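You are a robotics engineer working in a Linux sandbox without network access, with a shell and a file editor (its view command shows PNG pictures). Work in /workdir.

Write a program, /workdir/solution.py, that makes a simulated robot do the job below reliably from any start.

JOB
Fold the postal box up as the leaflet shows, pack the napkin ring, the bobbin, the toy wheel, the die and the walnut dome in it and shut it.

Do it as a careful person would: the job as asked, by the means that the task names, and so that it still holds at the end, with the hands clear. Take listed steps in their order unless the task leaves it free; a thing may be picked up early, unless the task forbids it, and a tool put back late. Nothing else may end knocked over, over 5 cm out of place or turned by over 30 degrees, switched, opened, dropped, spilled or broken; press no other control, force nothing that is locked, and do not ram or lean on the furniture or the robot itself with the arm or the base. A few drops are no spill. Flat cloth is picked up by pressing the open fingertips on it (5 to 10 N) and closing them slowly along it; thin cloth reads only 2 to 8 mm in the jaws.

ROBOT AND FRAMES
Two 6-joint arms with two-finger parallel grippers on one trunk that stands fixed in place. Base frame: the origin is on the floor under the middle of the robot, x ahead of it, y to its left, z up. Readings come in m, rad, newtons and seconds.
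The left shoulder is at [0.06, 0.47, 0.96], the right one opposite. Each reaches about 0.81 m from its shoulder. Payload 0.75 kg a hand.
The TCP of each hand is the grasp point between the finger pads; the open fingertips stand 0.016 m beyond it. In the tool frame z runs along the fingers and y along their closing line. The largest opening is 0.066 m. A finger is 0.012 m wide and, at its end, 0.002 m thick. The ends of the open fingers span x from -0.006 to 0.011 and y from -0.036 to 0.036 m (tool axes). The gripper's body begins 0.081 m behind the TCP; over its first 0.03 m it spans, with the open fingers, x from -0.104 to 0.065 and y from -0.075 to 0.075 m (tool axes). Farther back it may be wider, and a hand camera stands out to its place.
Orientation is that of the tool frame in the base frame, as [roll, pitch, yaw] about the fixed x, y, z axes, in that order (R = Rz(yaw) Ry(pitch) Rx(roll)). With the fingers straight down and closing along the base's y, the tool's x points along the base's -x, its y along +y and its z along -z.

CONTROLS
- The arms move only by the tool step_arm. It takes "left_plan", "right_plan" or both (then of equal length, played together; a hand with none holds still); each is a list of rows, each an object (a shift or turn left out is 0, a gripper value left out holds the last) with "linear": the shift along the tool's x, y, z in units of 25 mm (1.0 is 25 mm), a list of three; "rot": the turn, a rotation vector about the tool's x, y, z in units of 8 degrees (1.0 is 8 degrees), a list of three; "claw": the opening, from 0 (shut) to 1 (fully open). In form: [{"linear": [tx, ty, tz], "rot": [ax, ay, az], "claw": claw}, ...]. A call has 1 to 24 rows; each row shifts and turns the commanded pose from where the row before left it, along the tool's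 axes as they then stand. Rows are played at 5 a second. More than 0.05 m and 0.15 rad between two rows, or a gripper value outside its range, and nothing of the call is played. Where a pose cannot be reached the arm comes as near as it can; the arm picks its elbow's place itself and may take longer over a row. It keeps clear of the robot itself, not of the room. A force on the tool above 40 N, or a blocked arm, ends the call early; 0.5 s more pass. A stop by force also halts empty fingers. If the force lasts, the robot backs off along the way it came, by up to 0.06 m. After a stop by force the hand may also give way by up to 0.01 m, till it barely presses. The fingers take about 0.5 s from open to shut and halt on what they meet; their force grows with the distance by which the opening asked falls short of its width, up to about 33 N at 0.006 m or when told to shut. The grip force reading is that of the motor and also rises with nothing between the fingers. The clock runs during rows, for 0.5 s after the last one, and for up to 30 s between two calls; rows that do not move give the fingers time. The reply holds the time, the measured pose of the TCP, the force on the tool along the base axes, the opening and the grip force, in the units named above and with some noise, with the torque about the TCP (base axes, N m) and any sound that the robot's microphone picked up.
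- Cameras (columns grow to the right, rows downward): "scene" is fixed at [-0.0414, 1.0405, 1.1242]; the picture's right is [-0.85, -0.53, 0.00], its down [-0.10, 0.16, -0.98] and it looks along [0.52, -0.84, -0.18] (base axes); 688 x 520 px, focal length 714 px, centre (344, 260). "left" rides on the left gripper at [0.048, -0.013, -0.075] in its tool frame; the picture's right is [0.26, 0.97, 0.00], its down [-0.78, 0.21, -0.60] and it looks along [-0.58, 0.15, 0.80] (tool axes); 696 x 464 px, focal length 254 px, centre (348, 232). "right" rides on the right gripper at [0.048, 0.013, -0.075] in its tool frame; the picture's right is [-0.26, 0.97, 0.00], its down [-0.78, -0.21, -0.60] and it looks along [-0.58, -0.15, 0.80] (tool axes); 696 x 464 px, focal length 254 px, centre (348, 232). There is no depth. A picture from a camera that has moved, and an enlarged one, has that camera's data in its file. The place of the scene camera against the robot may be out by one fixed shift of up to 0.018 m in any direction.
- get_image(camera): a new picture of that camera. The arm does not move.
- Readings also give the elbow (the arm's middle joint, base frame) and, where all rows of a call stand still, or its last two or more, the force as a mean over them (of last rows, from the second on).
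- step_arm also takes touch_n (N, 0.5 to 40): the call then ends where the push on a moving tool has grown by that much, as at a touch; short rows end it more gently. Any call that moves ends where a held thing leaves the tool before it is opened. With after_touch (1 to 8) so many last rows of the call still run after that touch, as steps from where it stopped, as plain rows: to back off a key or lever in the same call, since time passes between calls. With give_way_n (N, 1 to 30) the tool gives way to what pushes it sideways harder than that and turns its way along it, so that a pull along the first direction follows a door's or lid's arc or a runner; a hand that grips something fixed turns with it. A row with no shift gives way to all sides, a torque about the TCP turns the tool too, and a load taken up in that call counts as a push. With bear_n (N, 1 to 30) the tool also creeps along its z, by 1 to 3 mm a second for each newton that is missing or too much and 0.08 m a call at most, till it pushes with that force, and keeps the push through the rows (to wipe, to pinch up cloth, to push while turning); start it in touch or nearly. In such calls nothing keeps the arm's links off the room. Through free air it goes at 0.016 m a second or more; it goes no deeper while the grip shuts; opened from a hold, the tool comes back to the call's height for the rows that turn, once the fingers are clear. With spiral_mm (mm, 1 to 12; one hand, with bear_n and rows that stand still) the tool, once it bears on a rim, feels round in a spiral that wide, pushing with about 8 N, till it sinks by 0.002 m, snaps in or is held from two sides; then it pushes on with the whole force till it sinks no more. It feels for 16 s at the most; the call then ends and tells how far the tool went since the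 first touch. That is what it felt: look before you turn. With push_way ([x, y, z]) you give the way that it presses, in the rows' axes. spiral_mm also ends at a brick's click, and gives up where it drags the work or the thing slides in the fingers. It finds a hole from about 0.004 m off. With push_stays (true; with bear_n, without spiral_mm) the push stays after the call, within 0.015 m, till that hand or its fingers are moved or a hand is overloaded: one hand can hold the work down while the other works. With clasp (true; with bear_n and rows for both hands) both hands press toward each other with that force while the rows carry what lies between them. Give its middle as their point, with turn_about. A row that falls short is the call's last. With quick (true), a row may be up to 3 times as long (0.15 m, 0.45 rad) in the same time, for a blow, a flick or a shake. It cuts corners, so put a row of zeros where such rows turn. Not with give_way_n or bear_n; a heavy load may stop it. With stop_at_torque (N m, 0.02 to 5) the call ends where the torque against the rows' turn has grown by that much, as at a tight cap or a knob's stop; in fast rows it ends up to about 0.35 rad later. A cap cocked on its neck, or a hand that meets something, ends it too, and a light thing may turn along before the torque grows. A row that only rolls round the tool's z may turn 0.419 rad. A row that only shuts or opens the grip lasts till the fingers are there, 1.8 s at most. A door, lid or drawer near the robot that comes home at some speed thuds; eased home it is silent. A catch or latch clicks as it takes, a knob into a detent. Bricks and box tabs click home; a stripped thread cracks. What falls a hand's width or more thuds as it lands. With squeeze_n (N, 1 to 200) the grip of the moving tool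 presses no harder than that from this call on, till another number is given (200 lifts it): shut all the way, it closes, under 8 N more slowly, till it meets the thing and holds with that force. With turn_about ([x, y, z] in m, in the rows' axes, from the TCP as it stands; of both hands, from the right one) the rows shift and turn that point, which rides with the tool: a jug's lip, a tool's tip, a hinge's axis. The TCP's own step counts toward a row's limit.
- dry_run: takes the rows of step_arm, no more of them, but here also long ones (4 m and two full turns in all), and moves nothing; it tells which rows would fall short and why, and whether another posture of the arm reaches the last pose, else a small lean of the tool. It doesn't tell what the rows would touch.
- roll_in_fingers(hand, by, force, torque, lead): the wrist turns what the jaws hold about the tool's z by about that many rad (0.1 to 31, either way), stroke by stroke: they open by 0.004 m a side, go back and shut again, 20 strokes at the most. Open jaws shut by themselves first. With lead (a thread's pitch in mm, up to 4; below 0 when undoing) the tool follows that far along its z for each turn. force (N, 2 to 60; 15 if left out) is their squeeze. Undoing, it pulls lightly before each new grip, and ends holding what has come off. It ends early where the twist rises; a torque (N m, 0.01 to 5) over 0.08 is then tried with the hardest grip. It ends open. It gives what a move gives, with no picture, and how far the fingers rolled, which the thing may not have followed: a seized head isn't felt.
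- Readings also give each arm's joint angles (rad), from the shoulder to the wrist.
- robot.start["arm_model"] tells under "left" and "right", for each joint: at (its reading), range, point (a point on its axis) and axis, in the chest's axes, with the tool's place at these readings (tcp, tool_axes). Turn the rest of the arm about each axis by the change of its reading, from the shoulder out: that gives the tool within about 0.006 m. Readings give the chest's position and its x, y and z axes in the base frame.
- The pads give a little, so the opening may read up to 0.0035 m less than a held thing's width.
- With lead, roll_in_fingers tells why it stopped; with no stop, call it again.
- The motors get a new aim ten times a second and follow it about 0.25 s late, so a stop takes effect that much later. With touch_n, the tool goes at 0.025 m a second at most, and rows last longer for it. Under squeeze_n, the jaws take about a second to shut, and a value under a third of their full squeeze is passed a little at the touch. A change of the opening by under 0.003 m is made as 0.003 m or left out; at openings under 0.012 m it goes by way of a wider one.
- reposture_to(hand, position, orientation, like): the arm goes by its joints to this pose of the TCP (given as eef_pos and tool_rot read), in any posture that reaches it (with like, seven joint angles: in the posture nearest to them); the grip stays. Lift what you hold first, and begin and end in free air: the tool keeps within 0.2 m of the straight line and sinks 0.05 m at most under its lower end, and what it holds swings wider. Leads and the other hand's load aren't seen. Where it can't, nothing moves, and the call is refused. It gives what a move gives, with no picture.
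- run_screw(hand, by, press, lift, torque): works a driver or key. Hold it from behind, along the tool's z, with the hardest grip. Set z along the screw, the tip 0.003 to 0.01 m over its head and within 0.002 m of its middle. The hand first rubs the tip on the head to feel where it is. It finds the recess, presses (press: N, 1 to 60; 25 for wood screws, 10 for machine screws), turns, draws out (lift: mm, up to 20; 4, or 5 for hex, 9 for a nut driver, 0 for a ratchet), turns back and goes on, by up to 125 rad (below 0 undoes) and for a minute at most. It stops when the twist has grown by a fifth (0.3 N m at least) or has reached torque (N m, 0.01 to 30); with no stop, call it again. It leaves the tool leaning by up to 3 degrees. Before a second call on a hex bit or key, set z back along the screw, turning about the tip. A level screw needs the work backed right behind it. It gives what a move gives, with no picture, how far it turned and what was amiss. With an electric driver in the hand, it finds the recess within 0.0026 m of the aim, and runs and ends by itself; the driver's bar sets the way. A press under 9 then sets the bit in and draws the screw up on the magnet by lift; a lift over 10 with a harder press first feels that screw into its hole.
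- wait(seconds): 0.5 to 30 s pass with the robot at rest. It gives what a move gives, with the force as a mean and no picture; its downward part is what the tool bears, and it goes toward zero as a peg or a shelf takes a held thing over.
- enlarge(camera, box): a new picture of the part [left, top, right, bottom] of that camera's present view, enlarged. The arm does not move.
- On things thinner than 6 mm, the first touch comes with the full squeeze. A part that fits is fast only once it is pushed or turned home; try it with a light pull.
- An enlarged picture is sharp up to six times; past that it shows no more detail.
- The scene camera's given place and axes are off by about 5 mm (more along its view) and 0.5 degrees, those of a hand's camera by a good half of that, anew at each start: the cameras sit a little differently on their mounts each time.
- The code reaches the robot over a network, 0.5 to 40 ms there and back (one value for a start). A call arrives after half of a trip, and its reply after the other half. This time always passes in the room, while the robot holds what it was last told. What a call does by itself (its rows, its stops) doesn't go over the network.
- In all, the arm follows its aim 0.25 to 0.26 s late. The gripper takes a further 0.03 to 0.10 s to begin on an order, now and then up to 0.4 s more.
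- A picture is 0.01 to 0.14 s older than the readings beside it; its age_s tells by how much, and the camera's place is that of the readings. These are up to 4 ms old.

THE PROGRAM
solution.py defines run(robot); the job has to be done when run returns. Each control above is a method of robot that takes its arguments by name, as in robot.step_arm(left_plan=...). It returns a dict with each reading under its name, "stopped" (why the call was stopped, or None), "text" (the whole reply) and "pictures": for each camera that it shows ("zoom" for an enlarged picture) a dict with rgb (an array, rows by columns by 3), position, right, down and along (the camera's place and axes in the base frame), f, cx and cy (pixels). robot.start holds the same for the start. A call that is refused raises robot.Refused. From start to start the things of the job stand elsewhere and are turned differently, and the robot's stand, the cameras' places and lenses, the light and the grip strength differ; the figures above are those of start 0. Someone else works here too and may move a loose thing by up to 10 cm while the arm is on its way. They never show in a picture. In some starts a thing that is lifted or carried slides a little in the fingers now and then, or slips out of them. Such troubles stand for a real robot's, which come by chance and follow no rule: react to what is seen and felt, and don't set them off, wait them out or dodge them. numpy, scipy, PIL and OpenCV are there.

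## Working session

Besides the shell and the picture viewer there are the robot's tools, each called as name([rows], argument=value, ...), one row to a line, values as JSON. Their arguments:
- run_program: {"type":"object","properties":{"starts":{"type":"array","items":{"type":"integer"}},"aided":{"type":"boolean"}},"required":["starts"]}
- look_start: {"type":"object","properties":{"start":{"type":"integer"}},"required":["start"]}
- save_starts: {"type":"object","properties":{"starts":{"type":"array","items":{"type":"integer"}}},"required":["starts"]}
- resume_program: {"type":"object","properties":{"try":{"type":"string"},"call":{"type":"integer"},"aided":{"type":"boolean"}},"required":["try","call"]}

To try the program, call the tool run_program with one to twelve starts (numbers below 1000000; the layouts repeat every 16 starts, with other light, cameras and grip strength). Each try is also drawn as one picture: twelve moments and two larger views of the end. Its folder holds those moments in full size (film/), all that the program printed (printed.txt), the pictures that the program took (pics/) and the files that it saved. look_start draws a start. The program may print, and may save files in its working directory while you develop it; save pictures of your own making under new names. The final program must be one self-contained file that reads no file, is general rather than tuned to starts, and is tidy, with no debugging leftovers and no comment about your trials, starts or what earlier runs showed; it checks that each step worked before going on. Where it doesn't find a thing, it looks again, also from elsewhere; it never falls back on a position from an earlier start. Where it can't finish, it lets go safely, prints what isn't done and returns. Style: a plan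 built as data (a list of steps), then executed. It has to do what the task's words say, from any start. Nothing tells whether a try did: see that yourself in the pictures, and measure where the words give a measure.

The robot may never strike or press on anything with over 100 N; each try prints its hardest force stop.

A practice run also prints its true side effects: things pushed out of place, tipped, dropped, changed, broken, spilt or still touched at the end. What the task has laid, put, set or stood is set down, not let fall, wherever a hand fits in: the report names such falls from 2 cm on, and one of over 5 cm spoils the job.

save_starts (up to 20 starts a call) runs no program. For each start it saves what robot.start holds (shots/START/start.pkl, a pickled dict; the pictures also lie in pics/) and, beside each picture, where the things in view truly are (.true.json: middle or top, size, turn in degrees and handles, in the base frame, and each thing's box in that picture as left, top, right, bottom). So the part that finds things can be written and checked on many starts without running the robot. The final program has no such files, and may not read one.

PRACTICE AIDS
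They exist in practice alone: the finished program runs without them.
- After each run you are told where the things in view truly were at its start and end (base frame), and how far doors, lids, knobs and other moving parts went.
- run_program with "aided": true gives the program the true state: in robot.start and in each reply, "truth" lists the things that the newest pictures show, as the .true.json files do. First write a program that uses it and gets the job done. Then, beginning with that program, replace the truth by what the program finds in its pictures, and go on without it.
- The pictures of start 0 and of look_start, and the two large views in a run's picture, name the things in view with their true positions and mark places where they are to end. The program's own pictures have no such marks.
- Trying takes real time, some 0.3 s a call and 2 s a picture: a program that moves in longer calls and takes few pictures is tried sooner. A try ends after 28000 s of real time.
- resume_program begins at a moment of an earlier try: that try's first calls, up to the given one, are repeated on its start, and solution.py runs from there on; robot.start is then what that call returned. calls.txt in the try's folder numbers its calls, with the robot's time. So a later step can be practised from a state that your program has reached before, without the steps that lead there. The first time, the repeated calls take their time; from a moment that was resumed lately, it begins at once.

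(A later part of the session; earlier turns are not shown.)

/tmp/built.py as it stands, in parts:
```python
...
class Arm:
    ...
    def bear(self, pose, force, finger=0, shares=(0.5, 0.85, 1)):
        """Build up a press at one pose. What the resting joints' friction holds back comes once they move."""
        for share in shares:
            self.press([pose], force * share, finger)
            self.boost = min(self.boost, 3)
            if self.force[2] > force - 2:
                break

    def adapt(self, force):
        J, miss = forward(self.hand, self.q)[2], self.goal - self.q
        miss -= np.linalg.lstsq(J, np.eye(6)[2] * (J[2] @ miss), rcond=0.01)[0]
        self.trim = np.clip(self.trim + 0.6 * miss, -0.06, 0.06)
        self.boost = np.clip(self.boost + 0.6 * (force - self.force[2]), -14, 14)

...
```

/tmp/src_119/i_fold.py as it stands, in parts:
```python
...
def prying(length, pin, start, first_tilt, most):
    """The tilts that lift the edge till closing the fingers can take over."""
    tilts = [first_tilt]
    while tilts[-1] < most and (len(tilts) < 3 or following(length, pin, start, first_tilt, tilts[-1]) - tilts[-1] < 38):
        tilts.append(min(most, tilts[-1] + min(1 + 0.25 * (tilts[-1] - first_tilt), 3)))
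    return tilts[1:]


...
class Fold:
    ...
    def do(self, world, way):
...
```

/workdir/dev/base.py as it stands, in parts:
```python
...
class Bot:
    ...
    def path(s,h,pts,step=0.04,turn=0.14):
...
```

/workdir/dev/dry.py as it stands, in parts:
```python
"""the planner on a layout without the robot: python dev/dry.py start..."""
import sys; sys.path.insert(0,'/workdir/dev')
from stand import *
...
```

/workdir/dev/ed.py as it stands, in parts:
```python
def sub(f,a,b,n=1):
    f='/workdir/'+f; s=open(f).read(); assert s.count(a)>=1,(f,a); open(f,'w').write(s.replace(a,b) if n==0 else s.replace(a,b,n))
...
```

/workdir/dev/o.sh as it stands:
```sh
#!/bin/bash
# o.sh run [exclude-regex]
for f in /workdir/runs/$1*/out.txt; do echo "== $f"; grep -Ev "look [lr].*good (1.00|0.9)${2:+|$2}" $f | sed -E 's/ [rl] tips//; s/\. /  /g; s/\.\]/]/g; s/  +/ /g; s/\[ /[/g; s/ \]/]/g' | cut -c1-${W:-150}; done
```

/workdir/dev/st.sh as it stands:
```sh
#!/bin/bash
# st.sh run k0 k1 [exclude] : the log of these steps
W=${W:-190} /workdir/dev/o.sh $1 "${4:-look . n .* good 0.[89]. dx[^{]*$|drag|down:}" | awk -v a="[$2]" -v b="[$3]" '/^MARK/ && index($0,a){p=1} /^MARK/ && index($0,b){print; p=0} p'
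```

```bash
cd /workdir; bash dev/st.sh 120_start85 19 20 'zzzz' | cut -c1-200 | head -90; cat src/i_fold.py
```

```text
MARK 789 1447s 1096s [19] fold the lid flap to 25 degrees
 route from [0.243 0.335] 60 -> here right cost 0.06 score 1.20 {'most': 44} (-1, 10)
 796 touch: [-264.8 -1.5 3.5] [-330.4 -1.3 0.7] lag [0.2 1.3 -0] F [-0 1 2] w 65.7/66.0 sq 0
 799 down: [-266.7 -1.1 1.8] [-328.7 -1.2 -0.2] lag [1.5 -0.1 1.4] F [-6 1 23] w 62.0/62.6 sq 0
 STOP 801 stopped in row 3 (right hand): the force on the tool passed its limit at 42 N (the readings are from after the stop); th
Trying to fold the lid flap to 25 degrees: a move of the right arm was stopped in row 3 (right hand): the force on the tool passed its limit at 42 N (the readings are from after the stop); t
 T 809 {inner wall: 99}
 items toy 2.3 0.92 [1.6 1.8] wal 3.6 0.89 [3.1 1.3] nap 4.5 0.89 [1.1 1.8] bob 4.8 0.87 [1.6 1.8]
 items toy 2.3 0.92 [1.9 1.7] die 2.5 0.91 [0.4 1.2] wal 3.6 0.89 [3.4 1.2] bob 3.9 0.90 [0.4 1.7] nap 4.4 0.90 [1.4 1.7]
 route from [0.244 0.335] 60 -> here right cost 0.16 score 1.14 {'most': 44} (1, -10)
 820 touch: [-331.2 -24.3 -0.6] [-266 -24.1 2.2] lag [1 -0.7 -0.6] F [-2 4 11] w 65.3/66.0 sq 0
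 822 down: [-329.6 -24.3 -0.6] [-267 -24.5 2] lag [1.6 0.2 -0.4] F [-9 -0 25] w 62.7/61.3 sq 2
 STOP 823 stopped in row 1 (right hand): the force on the tool passed its limit at 40 N (the readings are from after the stop); th
Trying to fold the lid flap to 25 degrees: a move of the right arm was stopped in row 1 (right hand): the force on the tool passed its limit at 40 N (the readings are from after the stop); t
 items toy 1.8 0.94 [1.6 2.5] die 2.0 0.92 [1.1 1.5] wal 2.6 0.92 [4.1 0.5] bob 4.7 0.87 [1.1 1] nap 18.0 0.64 [1.6 2]
 items toy 1.8 0.94 [1.9 2.5] die 2.0 0.92 [1.4 1.5] wal 2.6 0.92 [4.4 0.5] bob 3.8 0.90 [1.4 2.5] nap 6.4 0.82 [2.4 1]
 route from [0.244 0.334] 60 -> here right cost 0.21 score 1.09 {'most': 44} (-1, 10)
 840 touch: [-265.6 -0.3 2.3] [-331.5 0 -0.7] lag [1 0.1 -0.9] F [-5 2 17] w 66.0/66.0 sq 0
 842 down: [-267.8 -0 1.8] [-331.5 0.3 -1] lag [3.2 -0.2 -0.4] F [-18 1 28] w 63.7/61.6 sq 7
 STOP 843 stopped in row 1 (right hand): the force on the tool passed its limit at 42 N (the readings are from after the stop); th
Trying to fold the lid flap to 25 degrees: a move of the right arm was stopped in row 1 (right hand): the force on the tool passed its limit at 42 N (the readings are from after the stop); t
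 items toy 2.3 0.92 [0.8 3.7] wal 2.9 0.90 [3.3 1.7] bob 4.0 0.89 [0.3 2.2] die 5.2 0.79 [1.8 3.2] nap 6.7 0.81 [1.8 2.2]
 route from [0.243 0.336] 60 -> here right cost 0.30 score 1.00 {'most': 44} (1, -20)
 860 touch: [-328.6 -1.2 0.1] [-263.1 -1.9 3.7] lag [-1.6 1.5 -1.5] F [-2 -1 14] w 65.7/66.0 sq 1
 863 down: [-328.6 -1.6 0.2] [-265.3 -2.1 2.7] lag [2.5 0.3 -1] F [-15 1 34] w 63.4/62.6 sq 2
 STOP 864 stopped in row 1 (right hand): the force on the tool passed its limit at 50 N (the readings are from after the stop); th
Trying to fold the lid flap to 25 degrees: a move of the right arm was stopped in row 1 (right hand): the force on the tool passed its limit at 50 N (the readings are from after the stop); t
 items wal 2.3 0.93 [3.1 0.4] die 2.4 0.91 [1.6 0.4] toy 2.4 0.91 [2.1 0.9] bob 4.4 0.89 [1.6 0.9] nap 17.8 0.65 [2.1 0.4]
 items wal 2.3 0.93 [3.3 0.5] die 2.4 0.91 [1.8 0.5] toy 2.4 0.91 [2.3 1] bob 3.5 0.91 [1.8 1] nap 5.8 0.84 [2.8 1]
 route from [0.242 0.335] 60 -> here right cost 0.31 score 0.99 {'most': 44} (1, -10)
 880 touch: [-329.7 -24.1 -1] [-263.8 -24.1 2.8] lag [-0.7 -0.8 -1.7] F [-6 1 27] w 66.0/66.0 sq 0
 882 down: [-329.5 -24.1 -1] [-264.6 -24.9 2.4] lag [1.8 0.4 -1.4] F [-16 4 32] w 65.0/62.9 sq 5
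 STOP 883 stopped in row 1 (right hand): the force on the tool passed its limit at 42 N (the readings are from after the stop); th
Trying to fold the lid flap to 25 degrees: a move of the right arm was stopped in row 1 (right hand): the force on the tool passed its limit at 42 N (the readings are from after the stop); t
 doubt 5.3 888 look r n 292 good 0.82 dx [-0.4 -0 0.2] err [4.8 1.6] -0.0 {'lid flap': (4, 1)}
 items die 1.9 0.93 [0.4 1] toy 2.1 0.93 [1.4 3] wal 2.8 0.91 [3.9 1] bob 4.5 0.88 [0.9 1.5] nap 18.8 0.61 [1.4 1]
 items die 1.9 0.93 [0.7 1] toy 2.0 0.93 [1.2 3] wal 2.8 0.91 [4.2 1] bob 3.5 0.90 [1.2 1.5] nap 6.4 0.81 [2.2 1.5]
 route from [0.241 0.335] 60 -> here right cost 0.36 score 0.94 {'most': 44} (-1, 10)
 901 touch: [-264.4 0.2 2.4] [-330.3 0.1 -1] lag [-0.1 -0.1 -1.1] F [-4 -1 24] w 66.0/66.0 sq 0
 903 down: [-265.2 -0.1 2.1] [-329.8 0 -1.1] lag [1.8 0.2 -0.8] F [-12 -0 28] w 64.7/62.7 sq 4
 STOP 904 stopped in row 1 (right hand): the force on the tool passed its limit at 42 N (the readings are from after the stop); th
Trying to fold the lid flap to 25 degrees: a move of the right arm was stopped in row 1 (right hand): the force on the tool passed its limit at 42 N (the readings are from after the stop); t
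 items toy 2.1 0.92 [2.5 2.7] wal 2.9 0.90 [4 2.2] bob 4.0 0.89 [1 2.2] die 4.9 0.80 [2.5 2.2] nap 6.8 0.80 [2.5 1.2]
 route from [0.241 0.336] 60 -> here right cost 0.10 score 0.91 {'most': 44} (-1, 0)
 918 touch: [-263.9 -25 1.6] [-329.5 -25.1 -2] lag [-0.8 -0.1 -1.2] F [-3 0 16] w 65.7/66.0 sq 0
 920 down: [-265.7 -25 1.1] [-329.7 -25.2 -1.9] lag [2.5 0.1 -0.8] F [-8 2 26] w 64.0/62.6 sq 2
 STOP 921 stopped in row 1 (right hand): the force on the tool passed its limit at 40 N (the readings are from after the stop); th
Trying to fold the lid flap to 25 degrees: a move of the right arm was stopped in row 1 (right hand): the force on the tool passed its limit at 40 N (the readings are from after the stop); t
 items toy 2.0 0.93 [1.3 3.3] bob 4.1 0.89 [0.8 2.8] wal 4.2 0.86 [3.8 1.3] die 4.6 0.82 [0.8 2.8] nap 5.9 0.83 [2.3 1.8]
 route from [0.241 0.336] 60 -> here right cost 0.44 score 0.86 {'most': 44} (1, -20)
 937 touch: [-331.2 -0.3 0.1] [-265.2 -0.7 3.3] lag [0.7 0.5 -1.2] F [-3 2 14] w 66.0/66.0 sq 0
 939 down: [-331 -0.5 0.1] [-266.7 -0.9 2.8] lag [2.5 0.2 -1] F [-12 4 27] w 64.4/62.0 sq 5
 STOP 940 stopped in row 1 (right hand): the force on the tool passed its limit at 40 N (the readings are from after the stop); th
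Trying to fold the lid flap to 25 degrees: a move of the right arm was stopped in row 1 (right hand): the force on the tool passed its limit at 40 N (the readings are from after the stop); t
 T 945 {box: (0.403, -0.072, 60.0, 0)}
 items toy 2.0 0.93 [1.3 2.2] die 2.3 0.91 [0.3 0.2] wal 2.8 0.91 [2.3 0.2] bob 4.3 0.89 [0.8 0.7] nap 18.6 0.61 [1.3 0.2]
 items toy 1.9 0.93 [1 2.2] die 2.3 0.91 [0.5 0.2] wal 2.8 0.91 [2.5 0.2] bob 3.0 0.92 [1 1.7] nap 7.0 0.78 [2 2.2]
 route from [0.239 0.336] 60 -> [0.302 0.349] 56 right cost 0.06 score 0.98 {'most': 44} (-1, -10)
 960 drag: [19.3 -11.7 0.8] [-35.5 -9.8 1.2] lag [1.5 -2.2 0.5] F [-10 3 16] w 54.8/56.0 sq 0
 961 drag: [49.7 -28.9 0.9] [-5.5 -24.4 1.1] lag [0 0.5 0.5] F [-10 4 8] w 55.4/56.0 sq 0
 T 964 {box: (0.451, -0.042, 58.0, 0)}
 route from [0.295 0.349] 58 -> here right cost 0.06 score 1.19 {'most': 44} (-1, -10)
 970 touch: [-265.2 -1.4 2.3] [-331.2 -0.9 -0.9] lag [0.7 1.1 -0.9] F [-5 3 18] w 66.0/66.0 sq 0
 972 down: [-266.9 -1.4 1.8] [-330.8 -1 -1.1] lag [2.5 0 -0.5] F [-13 7 29] w 64.0/62.0 sq 4
 STOP 973 stopped in row 1 (right hand): the force on the tool passed its limit at 42 N (the readings are from after the stop); th
Trying to fold the lid flap to 25 degrees: a move of the right arm was stopped in row 1 (right hand): the force on the tool passed its limit at 42 N (the readings are from after the stop); t
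 items toy 2.5 0.92 [0.7 1.5] bob 4.5 0.90 [0.7 1.5] nap 4.6 0.89 [1.7 1.5] wal 4.6 0.85 [3.7 -0.5]
 items toy 2.5 0.92 [1 1.3] die 2.9 0.90 [1 0.8] bob 3.9 0.90 [1 1.3] nap 4.6 0.89 [2 1.3] wal 4.6 0.85 [4 -0.7]
 route from [0.293 0.35] 58 -> here right cost 0.15 score 1.15 {'most': 44} (-1, 0)
 989 touch: [-264.5 0 1.4] [-330.4 0.2 -1.8] lag [0 -0.2 0.1] F [-0 -1 8] w 66.0/66.0 sq 0
 992 down: [-265.8 -0.1 0.8] [-330.1 -0 -1.9] lag [2 0.2 0.5] F [-10 0 26] w 64.4/62.9 sq 3
 STOP 993 stopped in row 1 (right hand): the force on the tool passed its limit at 40 N (the readings are from after the stop); th
Trying to fold the lid flap to 25 degrees: a move of the right arm was stopped in row 1 (right hand): the force on the tool passed its limit at 40 N (the readings are from after the stop); t
 items toy 2.0 0.93 [1 2.7] wal 3.9 0.86 [2 2.2] bob 4.1 0.90 [0.5 2.2] nap 4.6 0.88 [1.5 1.2]
 items toy 2.0 0.93 [0.8 2.9] wal 2.6 0.92 [1.8 0.9] die 2.7 0.91 [-0.2 2.4] bob 4.1 0.90 [0.3 2.4] nap 4.6 0.88 [1.3 1.4]
 route from [0.293 0.349] 58 -> here right cost 0.21 score 1.09 {'most': 44} (-1, -10)
 1010 touch: [-263.9 0.2 2.2] [-329.8 -0.1 -0.9] lag [-0.6 -0 0.1] F [-0 1 7] w 66.0/66.0 sq 0
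 1013 down: [-265.2 -0.2 1.6] [-329.5 -0.2 -0.8] lag [1.9 0.2 0.5] F [-7 -0 26] w 64.4/62.9 sq 4
 STOP 1014 stopped in row 1 (right hand): the force on the tool passed its limit at 40 N (the readings are from after the stop); th
Trying to fold the lid flap to 25 degrees: a move of the right arm was stopped in row 1 (right hand): the force on the tool passed its limit at 40 N (the readings are from after the stop); t
 items toy 2.1 0.94 [1.2 1.2] wal 3.9 0.87 [2.2 0.7] bob 4.3 0.90 [0.7 1.2] nap 4.9 0.89 [1.7 1.2]
 items toy 2.1 0.94 [1.6 1.2] wal 2.4 0.93 [2.6 0.7] die 2.6 0.91 [0.6 0.7] bob 4.0 0.90 [1.1 1.2] nap 4.9 0.89 [2.1 1.2]
 route from [0.293 0.35] 58 -> here right cost 0.30 score 1.00 {'most': 44} (-1, 0)
 1030 touch: [-265 1.4 1] [-330.6 1.5 -1.9] lag [0.3 -1.3 0.7] F [-1 1 5] w 65.7/66.0 sq 0
 1033 down: [-265.6 1 0.7] [-329.2 1.1 -2] lag [1.2 0.3 1] F [-7 2 21] w 63.7/62.4 sq 2
 1035 pry 3 60.0: [-266.4 0.9 0.8] [-326.4 1.1 4.3] lag [0.2 0.4 1] F [-12 1 24] w 60.1/50.8 sq 13
 1036 pry 15 57.9: [-270.6 1.3 0.9] [-317.1 1.3 13.5] lag [-0.5 0.1 2.4] F [-9 1 24] w 48.2/50.8 sq 0
 T 1040 {lid flap: 10}
 route from [0.296 0.35] 58 -> here right cost 0.30 score 1.00 {'most': 44} (-1, 0)
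 1046 touch: [-265.4 0.3 1.2] [-330.1 0.2 -1.8] lag [0.5 -0.2 -0] F [-1 -1 8] w 64.7/66.0 sq 0


# ---------------------------------------------------------------- folding a panel with one hand
# One fingertip pins the card beside the crease while the other takes the panel's edge up and over.
# Figures here are in mm and degrees.

LEVERS = {"side": 43, "wing": 35, "flap": 34, "inner wall": 43.5}


def sin(degrees):
    return np.sin(degrees * DEG)


def cos(degrees):
    return np.cos(degrees * DEG)


def bend(angles, name):
    """How far a panel is folded. The inner wall's two creases count as one."""
    return (angles[name] + (name == "inner wall") * angles["wall top"]) / DEG


def bent(angles, name, degrees):
    if name == "inner wall":
        return {**angles, name: degrees * DEG / 2, "wall top": degrees * DEG / 2}
    return {**angles, name: degrees * DEG}


def springs_back(name, peak):
    """The angle that a panel comes to rest at after being folded so far."""
    return 0.585 * (peak - (28 if name == "inner wall" else 14)) + 3


def jaw_gap(length, angle, pin, tilt):
    """The opening at which the outer finger touches the panel, the inner tip being so far from the crease."""
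    along, normal = np.array([cos(angle), sin(angle)]), np.array([sin(angle), -cos(angle)])
    pts = np.r_[np.linspace(0, length, 200)[:, None] * along + 1.5 * normal, [length * along - 1.5 * normal]]
    across, up = ((pts - (-pin, 1.5)) @ [[cos(tilt), -sin(tilt)], [sin(tilt), cos(tilt)]]).T
    return np.max((across - np.tan(5.5 * DEG) * up)[up >= 0], initial=0)


def following(length, pin, start, first_tilt, tilt):
    """The panel's angle while its edge keeps its place on the tilting finger."""
    up = length * sin(start - first_tilt) + pin * (sin(tilt) - sin(first_tilt))
    return tilt + np.arcsin(np.clip(up / length, -1, 1)) / DEG


def prying(length, pin, start, first_tilt, most):
    """The tilts that lift the edge till closing the fingers can take over."""
    tilts = [first_tilt]
    while tilts[-1] < most and (len(tilts) < 3 or following(length, pin, start, first_tilt, tilts[-1]) - tilts[-1] < 38):
        tilts.append(min(most, tilts[-1] + min(1 + 0.25 * (tilts[-1] - first_tilt), 3)))
    return tilts[1:]


def rolling(length, pin, tilt, angle, end, most):
    """Pairs of tilt and panel angle that roll the panel over, so that the outer tip at last keeps its place on it."""
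    def on_arc(a):
        return np.arctan2(lever * sin(a), pin + lever * cos(a)) / DEG

    lever = np.clip(pin * sin(most), 0.6 * length, 0.77 * length)
    top = min(most, on_arc(np.arange(90, 180)).max())
    angles = np.linspace(angle, end, int(max((top - tilt) / 3.5, (end - angle) / 7)) + 2)[1:]
    ramp = tilt + (top - tilt) * np.minimum((angles - angle) / max(min(end, top + 70) - angle, 25), 1)
    return np.column_stack([np.where(angles > 125, np.minimum(ramp, on_arc(angles)), ramp), angles])


class Jaws:
    """Poses of a hand that closes across a crease. Places are given outwards and upwards from the crease."""

    def __init__(self, name, angles, along, flip, lean):
        two = name == "inner wall"
        at, self.out, self.up, self.axis = crease("wall top" if two else name, angles)
        self.at = at + (self.axis * along + self.out * 3.5 * two) * MM
        self.flip, self.lean = flip, lean

    def inner(self, tilt, opening, out, up=None):
        T = turn(self.axis * tilt * DEG)
        R = axes(T @ -self.up, self.flip * (T @ self.out)) @ turn(Y_ * self.lean * DEG)
        up = (1.5 + max(0, 2 * sin(tilt)) if up is None else up) + 4.8 * abs(sin(self.lean))
        return self.at + (self.out * out + self.up * up) * MM - R @ (TIP - Y_ * self.flip * opening * MM / 2), R, opening * MM

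    def outer(self, tilt, opening, out, up=-1.5):
        return self.inner(tilt, opening, out - opening * cos(tilt), up - opening * sin(tilt))

    def landed(self, world, arm):
        """The same jaws at the place along the crease where the hand has come down."""
        jaws = copy(self)
        jaws.at = self.at + self.axis * ((world.point_in_box(arm.tip()) - self.at) @ self.axis)
        return jaws

    def tip(self, world, arm, finger):
        """Where the inner (-1) or outer (1) fingertip is."""
        at = (world.point_in_box(arm.tip(finger * self.flip)) - self.at) / MM
        return at @ self.out, at @ self.up - 4.8 * abs(sin(self.lean))


class Fold:
    """One stroke, repeated if need be, that leaves a panel resting at no less than an angle."""

    tries = 8

    def __init__(self, name, least, aim, exact=False):
        self.name, self.least, self.aim, self.exact = name, least, aim, exact
        self.length = next(length for kind, length in LEVERS.items() if kind in name)
        self.what = f"fold the {name} to {least} degrees"
        self.panels = ["wall top"] * (name == "inner wall") + [name]
        self.stiff = exact and "side" in name                   # its ears meet the flat walls, so it needs a long lever
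        self.extra = 0.0                                        # what the last stroke fell short by
        self.harder = 0.0                                       # too light a pinch drops the edge, too hard slides the card

    def done(self, world):
        return bend(world.angles, self.name) >= self.least

    def result(self, angles):
        return self.left_at(angles, self.aim)

    def left_at(self, angles, degrees):
        """The card's angles after a stroke. The flat walls bend a side's ears back as it goes over."""
        ears = {NAMES[k]: -13 * DEG for k in CARRIED[self.name][1:] if self.stiff}
        return bent({**angles, **ears}, self.name, max(degrees, bend(angles, self.name)))

    def reach(self, start):
        """Where the outer tip passes the edge and comes down, the opening, the first tilt and the stroke's last angle."""
        passing = self.length * cos(start) + 4 + 2 * sin(start)
        out = passing - 4 * self.stiff
        opening = 66 if self.stiff else min(66, out + self.length + 2)
        end = 150 if self.stiff else 180 if opening - out > 0.85 * self.length else 135
        if self.exact:
            end = min(end, (self.aim + self.extra - springs_back(self.name, 0)) / 0.585 + 4)
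        return passing, out, opening, -np.arcsin(3 / opening) / DEG, end

    def ways(self, angles):
        start = bend(angles, self.name)
        passing, out, opening, first, end = self.reach(start)
        pin, ways = opening - out, []
        others = panel_solids(angles, 8 * MM, [NAMES[k] for k in CARRIED[self.name]])
        near = panel_solids(angles, 3 * MM, [NAMES[k] for k in CARRIED[self.name]] + ["wall top"])
        rims = edge_points(angles, ~np.isin(EDGE_PANEL, CARRIED[self.name]))[0]
        tilts = (44, 39, 34) if start < 50 else (40, 35, 30) if self.stiff else (35, 30)
        places = (0,) if "wall" in self.name else (0, 25, -25)
        for most, along, flip, lean in product(tilts, places, (1, -1), (0, 10, -10, 20, -20, 30, -30)):
            jaws = Jaws(self.name, angles, along, flip, lean)
            last = min(end, most + 90)
            poses = [jaws.outer(first, opening, passing, 60), jaws.outer(first, opening, out),
                     jaws.inner(most * 0.6, opening - 10, -pin), jaws.inner(most, jaw_gap(self.length, last, pin, most), -pin)]
            gap = min(distance(rims, hand_solids(*pose)[:len(HAND_BLOCKS)]).min() for pose in poses[1:]) / MM
            cost = (abs(lean) / 40) ** 2 + abs(along) / 250 + (tilts[0] - most) / 35 + max(0, 12 - gap) / 40
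            way = Way(poses, cost, [jaws.at, jaws.at - jaws.out * pin * MM], jaws=jaws, most=most)
            if gap > 6 and way.room(others, near) > 0:
                ways.append(way)
        return ways

    def do(self, world, way):
        arm, jaws, length = world.arms[way.hand], way.jaws, self.length
        passing, out, opening, tilt, end = self.reach(bend(world.angles, self.name))
        world.travel(arm.hand, world.to_base(jaws.outer(tilt, opening, passing, 60)))
        world.look(arm.hand, self.panels)
        start = angle = bend(world.angles, self.name)
        if self.done(world):
            return
        passing, out, opening, tilt, end = self.reach(start)
        landing = world.to_base((jaws.at + jaws.out * out * MM, np.eye(3)))[0]
        under = 4 * (start < 10 and distance(landing, [world.table]) > 14 * MM)     # beyond the table's edge
        tilt -= np.arcsin(under / opening) / DEG
        finger = -jaws.flip * (1 if under else 0.4)
        pose = world.to_base(jaws.outer(tilt, opening, out, -1.5 - under))
        arm.move([world.to_base(jaws.outer(tilt, opening, passing, 30)), raised(pose, 12 * MM)], free=True)
        arm.settle(*raised(pose, 9 * MM)[:2], tries=1)
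        arm.move([pose], step=3 * MM, rest=0)
        arm.bear(pose, 11, finger, (1,))
        jaws, opening = jaws.landed(world, arm), arm.width / MM
        pin = -jaws.tip(world, arm, -1)[0]
        note(world, arm, "touch")
        pose, arm.opening = world.to_base(jaws.inner(tilt, opening, -pin)), arm.width
        if start - tilt < 38:
            pose = world.to_base(jaws.inner(tilt, min(opening - 3.1, jaw_gap(length, start, pin, tilt) + 1), -pin))
            arm.press([pose], 11, finger, squeeze_n=8)
            arm.boost = min(arm.boost, 3)
        arm.bear(pose, 26 if start - tilt < 38 else 20, finger, (0.8, 1))
        note(world, arm, "down")
        pin = -jaws.tip(world, arm, -1)[0]
        inner = -pin
        if start - tilt < 38:
            tilt, angle, pin, inner = self.pry(world, arm, jaws, start, tilt, pin, way.most)
        if angle - tilt > 33:
            tilt, angle = self.roll(world, arm, jaws, tilt, angle, pin, inner, end, way.most)
        opening, inner = min(66, arm.width / MM + 8), jaws.tip(world, arm, -1)[0]
        arm.opening = arm.width + MM
        arm.press([world.to_base(jaws.inner(tilt, opening, inner))], 12, -jaws.flip)
        arm.move([world.to_base(jaws.inner(tilt, opening, inner, 10)), world.to_base(jaws.inner(0, 66, inner, 60))],
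                 step=10 * MM, spin=5 * DEG)
        world.angles = self.left_at(world.angles, springs_back(self.name, angle))
        world.disturbed()
        was = world.to_base((jaws.at, np.eye(3)))[0]
        world.inspect(arm.hand, self.panels)
        if bend(world.angles, self.name) < 5:
            slid = (world.point_in_box(was) - jaws.at) @ jaws.out > 3 * MM
            self.harder = -2 if slid or self.harder > 4 else self.harder + 2.5
        if start > 50:
            self.extra = np.clip(self.extra + self.aim - bend(world.angles, self.name), 0, 12)

    def pry(self, world, arm, jaws, start, first, pin, most):
        """Pinch the edge lightly and tilt the hand about the inner tip."""
        def gap(t):
            return jaw_gap(self.length, following(self.length, pin, start, first, t), pin, t)

        squeeze, tilt = 17 + max(43 - self.length, 0) / 4 + self.harder * (start < 5) - 0.3 * (start - first), first
        arm.grip((gap(first) - 10) * MM, squeeze_n=squeeze)
        for _ in range(3):
            if arm.squeeze < 0.6 * squeeze:
                arm.grip(arm.opening)
        inner, inwards = jaws.tip(world, arm, -1)[0], -box_frame(world.place)[1] @ jaws.out
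        pin += np.clip(arm.width / MM - gap(first) + 1.5, -8, 0)
        tilts = prying(self.length, pin, start, first, most)
        for part in np.array_split(tilts, max(1, len(tilts) // 3)):
            off = arm.width / MM - gap(tilt)
            shut = min(arm.opening, (gap(part[-1]) + off - 6) * MM)
            shut = arm.opening if arm.opening - shut < 0.1 * MM else min(shut, arm.opening - 3.1 * MM)
            arm.play([(arm.joints_for(*world.to_base(jaws.inner(t, gap(t) + off, inner))[:2]), shut, 28, -jaws.flip,
                       inwards * np.interp(t - first, (0, 3, 8, 28), (0, 6, 6, 4))) for t in part],
                     squeeze_n=max(4, squeeze - 0.5 * max(0, part.mean() - 8)))
            arm.adapt(28)
            tilt = part[-1]
            note(world, arm, f"pry {tilt:.0f} {gap(tilt) + off:.1f}", 2)
            lost = arm.width / MM - gap(tilt) - off
            if lost < -3 and arm.squeeze > 7 and arm.width > arm.opening + 2 * MM:      # the card has slid, but is still held
                pin, squeeze = pin + lost, squeeze - 3
            elif lost < -4:
                break
        return tilt, following(self.length, pin, start, first, tilt), pin, inner

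    def roll(self, world, arm, jaws, tilt, angle, pin, inner, end, most):
        """Close the fingers to take the panel over, then let it come back slowly."""
        def at(t, a, tight=1.5):
            gap = min(66, jaw_gap(self.length, a, pin, t))
            return *world.to_base(jaws.inner(t, gap - tight / 2, inner))[:2], max(gap - tight, 0) * MM

        angles = np.arange(angle, max(end, angle + 1))
        angle = angles[np.argmin([abs(jaw_gap(self.length, a, pin, tilt) - arm.width / MM) for a in angles])]
        arm.opening, path, passed = arm.width, rolling(self.length, pin, tilt, angle, max(end, angle + 1), most), []
        for part in np.array_split(path, (len(path) + 3) // 4):
            arm.press([at(*step) for step in part], 21 if part[-1][1] < 162 else 13, -jaws.flip, squeeze_n=12, spin=5 * DEG)
            passed += list(part)
            note(world, arm, f"roll {part[-1][0]:.0f} {part[-1][1]:.0f} {arm.opening / MM:.1f}", 2)
            if arm.width - arm.opening > 5 * MM:
                break
        peak, arm.opening = passed[-1][1], arm.width
        if self.stiff and peak > 140:
            peak = self.crush(world, arm, jaws, passed[-1][0])
        loose = max(max(t for t, _ in passed) + 35, springs_back(self.name, peak) + 8)
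        back = [step for step in passed[::-1] if step[1] > loose][1::2]
        back.append((back[-1][0] if back else passed[-1][0], min(loose, peak)))
        arm.boost = min(arm.boost, 2)
        arm.press([at(*step, 0) for step in back], 15, -jaws.flip, spin=6 * DEG, step=8 * MM)
        return back[-1][0], peak

    def crush(self, world, arm, jaws, tilt):
        """Bear on the panel with the outer fingertip alone. Gives the angle that it goes to."""
        out, up = jaws.tip(world, arm, 1)
        pose = world.to_base(jaws.outer(tilt - 12, arm.width / MM, out - 1.5, up - 3))
        arm.boost = 0.0
        for force in (20, 25 + self.extra / 3, 28 + self.extra / 3, 28 + self.extra / 3):
            if arm.force[2] < 28:
                arm.press([pose], force, jaws.flip, squeeze_n=22, spin=6.5 * DEG)
                arm.boost = min(arm.boost, 3)
                note(world, arm, "crush")
        out, up = jaws.tip(world, arm, 1)
        return np.arctan2(up - 3, out) / DEG
```

```bash
cd /workdir; cat > /tmp/e3.py <<'E'
import sys; sys.path.insert(0,'/workdir/dev')
from ed import *
f='src/i_fold.py'
sub(f,'''too hard slides the card
''','''too hard slides the card
        self.lighter = 0.0                                      # how much less the hand bears down after force stops
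''')
sub(f,'''    def do(self, world, way):
        arm, jaws, length''','''    def do(self, world, way):
        try:
            self.stroke(world, way)
        except Stopped:
            self.lighter = min(self.lighter + 3, 9)
            raise

    def stroke(self, world, way):
        arm, jaws, length''')
sub(f,'arm.bear(pose, 26 if start','arm.bear(pose, 26 - self.lighter if start')
sub(f,'''self.harder + 2.5
''','''self.harder + 2.5
            self.lighter = max(self.lighter - 2 * slid, 0)
''')
sub(f,'''        tilts = prying(self.length, pin, start, first, most)
''','''        tilts, force = prying(self.length, pin, start, first, most), 28 - self.lighter
''')
sub(f,'shut, 28, -jaws.flip,','shut, force, -jaws.flip,')
sub(f,'arm.adapt(28)','arm.adapt(force)')
E
python /tmp/e3.py; cat dev/dryall.sh; (time python dev/dry.py 1 9 > /tmp/dryA.txt 2>&1) 2>&1 | grep real & python dev/dry.py 14 6 > /tmp/dryB.txt 2>&1; wait; cat /tmp/dryA.txt /tmp/dryB.txt
```

```text
#!/bin/bash
cd /workdir; A=${1:-"1 2 3 4 5 6 7 0"}; B=${2:-"8 9 10 11 12 13 15 14"}
OMP_NUM_THREADS=1 python dev/dry.py $A > /tmp/dA.txt 2>&1 &
OMP_NUM_THREADS=1 python dev/dry.py $B > /tmp/dB.txt 2>&1; wait; cat /tmp/dA.txt /tmp/dB.txt | cut -c1-300
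real	2m25.504s
1 66s pnR24:0.8 ptR24:1.0 pbR34:0.5 D13 0 pdR42:0.2 D12 8 D12 11 D20 15 D6 23 PnR24:0.7 24 PbR12:0.4 25 PtR12:0.2 26 PdR42:0.3 27 PwR34:0.2 28 low [(0.18, 28), (0.29, 26), (0.3, 25)]
  rss 243
9 79s pnR34:0.9 ptR24:0.6 D10 0 pbR42:0.6 D12 8 D16 11 D19 15 PnR24:0.6 24 PbR12:1.2 25 PtR24:0.5 26 PdR34:0.6 27 PwR24:0.6 28 low [(0.34, 21), (0.6, 25), (0.64, 26)]
  rss 350
14 99s D10 0 pnL12:1.1 D12 6 D12 7 D8 8 pbL12:1.1 D21 11 D4 12 D2 F 13 D3 14 ptL34:0.1 D4 15 D3 17 PnL49:0.1 24 PbL34:0.6 25 PtL49:0.1 26 PdL24:0.3 27 PwL24:0.1 28 low [(0.35, 26), (0.37, 14), (0.42, 25)]
  rss 264
6 71s pnR24:1.0 pbR34:0.8 ptR24:0.6 D11 0 D13 8 D10 11 D14 15 D13 23 PnR34:0.7 24 PbR24:0.6 25 PtR24:0.5 26 PdR34:0.8 27 PwR24:1.0 28 low [(0.56, 12), (0.61, 14), (0.68, 25)]
  rss 308
```

```bash
cd /workdir; bash dev/st.sh 120_start84 27 28 'zzzz' | cut -c1-200 | head -40
```

```text
MARK 864 1615s 1179s [27] pack the walnut dome
 route from [0.272 0.323] 54 -> here left cost 0.00 score 0.53 {} 
 869 spot walnut dome 0.92 moved [0.8 0] err [0.5 1] {'wal': 3.8}
 872 took walnut dome: [88.2 -134.7 7] [92.7 -172.9 7] lag [-1.6 -1.1 -1] F [-4 2 1] w 38.4/0.0 sq 18
 T 875 {walnut dome: (0.408, 0.004, 0.812, 1)}
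 879 left walnut dome: [1.2 42.8 69.2] [47 6.7 69.4] lag [0.2 -0.4 1.4] F [6 -1 -2] w 58.3/58.4 sq 0
 T 880 {walnut dome: (0.408, 0.007, 0.757, 0)}
 880 packed ['napkin ring', 'bobbin', 'toy wheel', 'die', 'walnut dome'] GONE ['bobbin']
 items bob 12.7 0.69 [0.4 0.4]
 items bob 12.7 0.69 [0.2 0.3]
MARK 884 1654s 1204s [28] shut the lid
```

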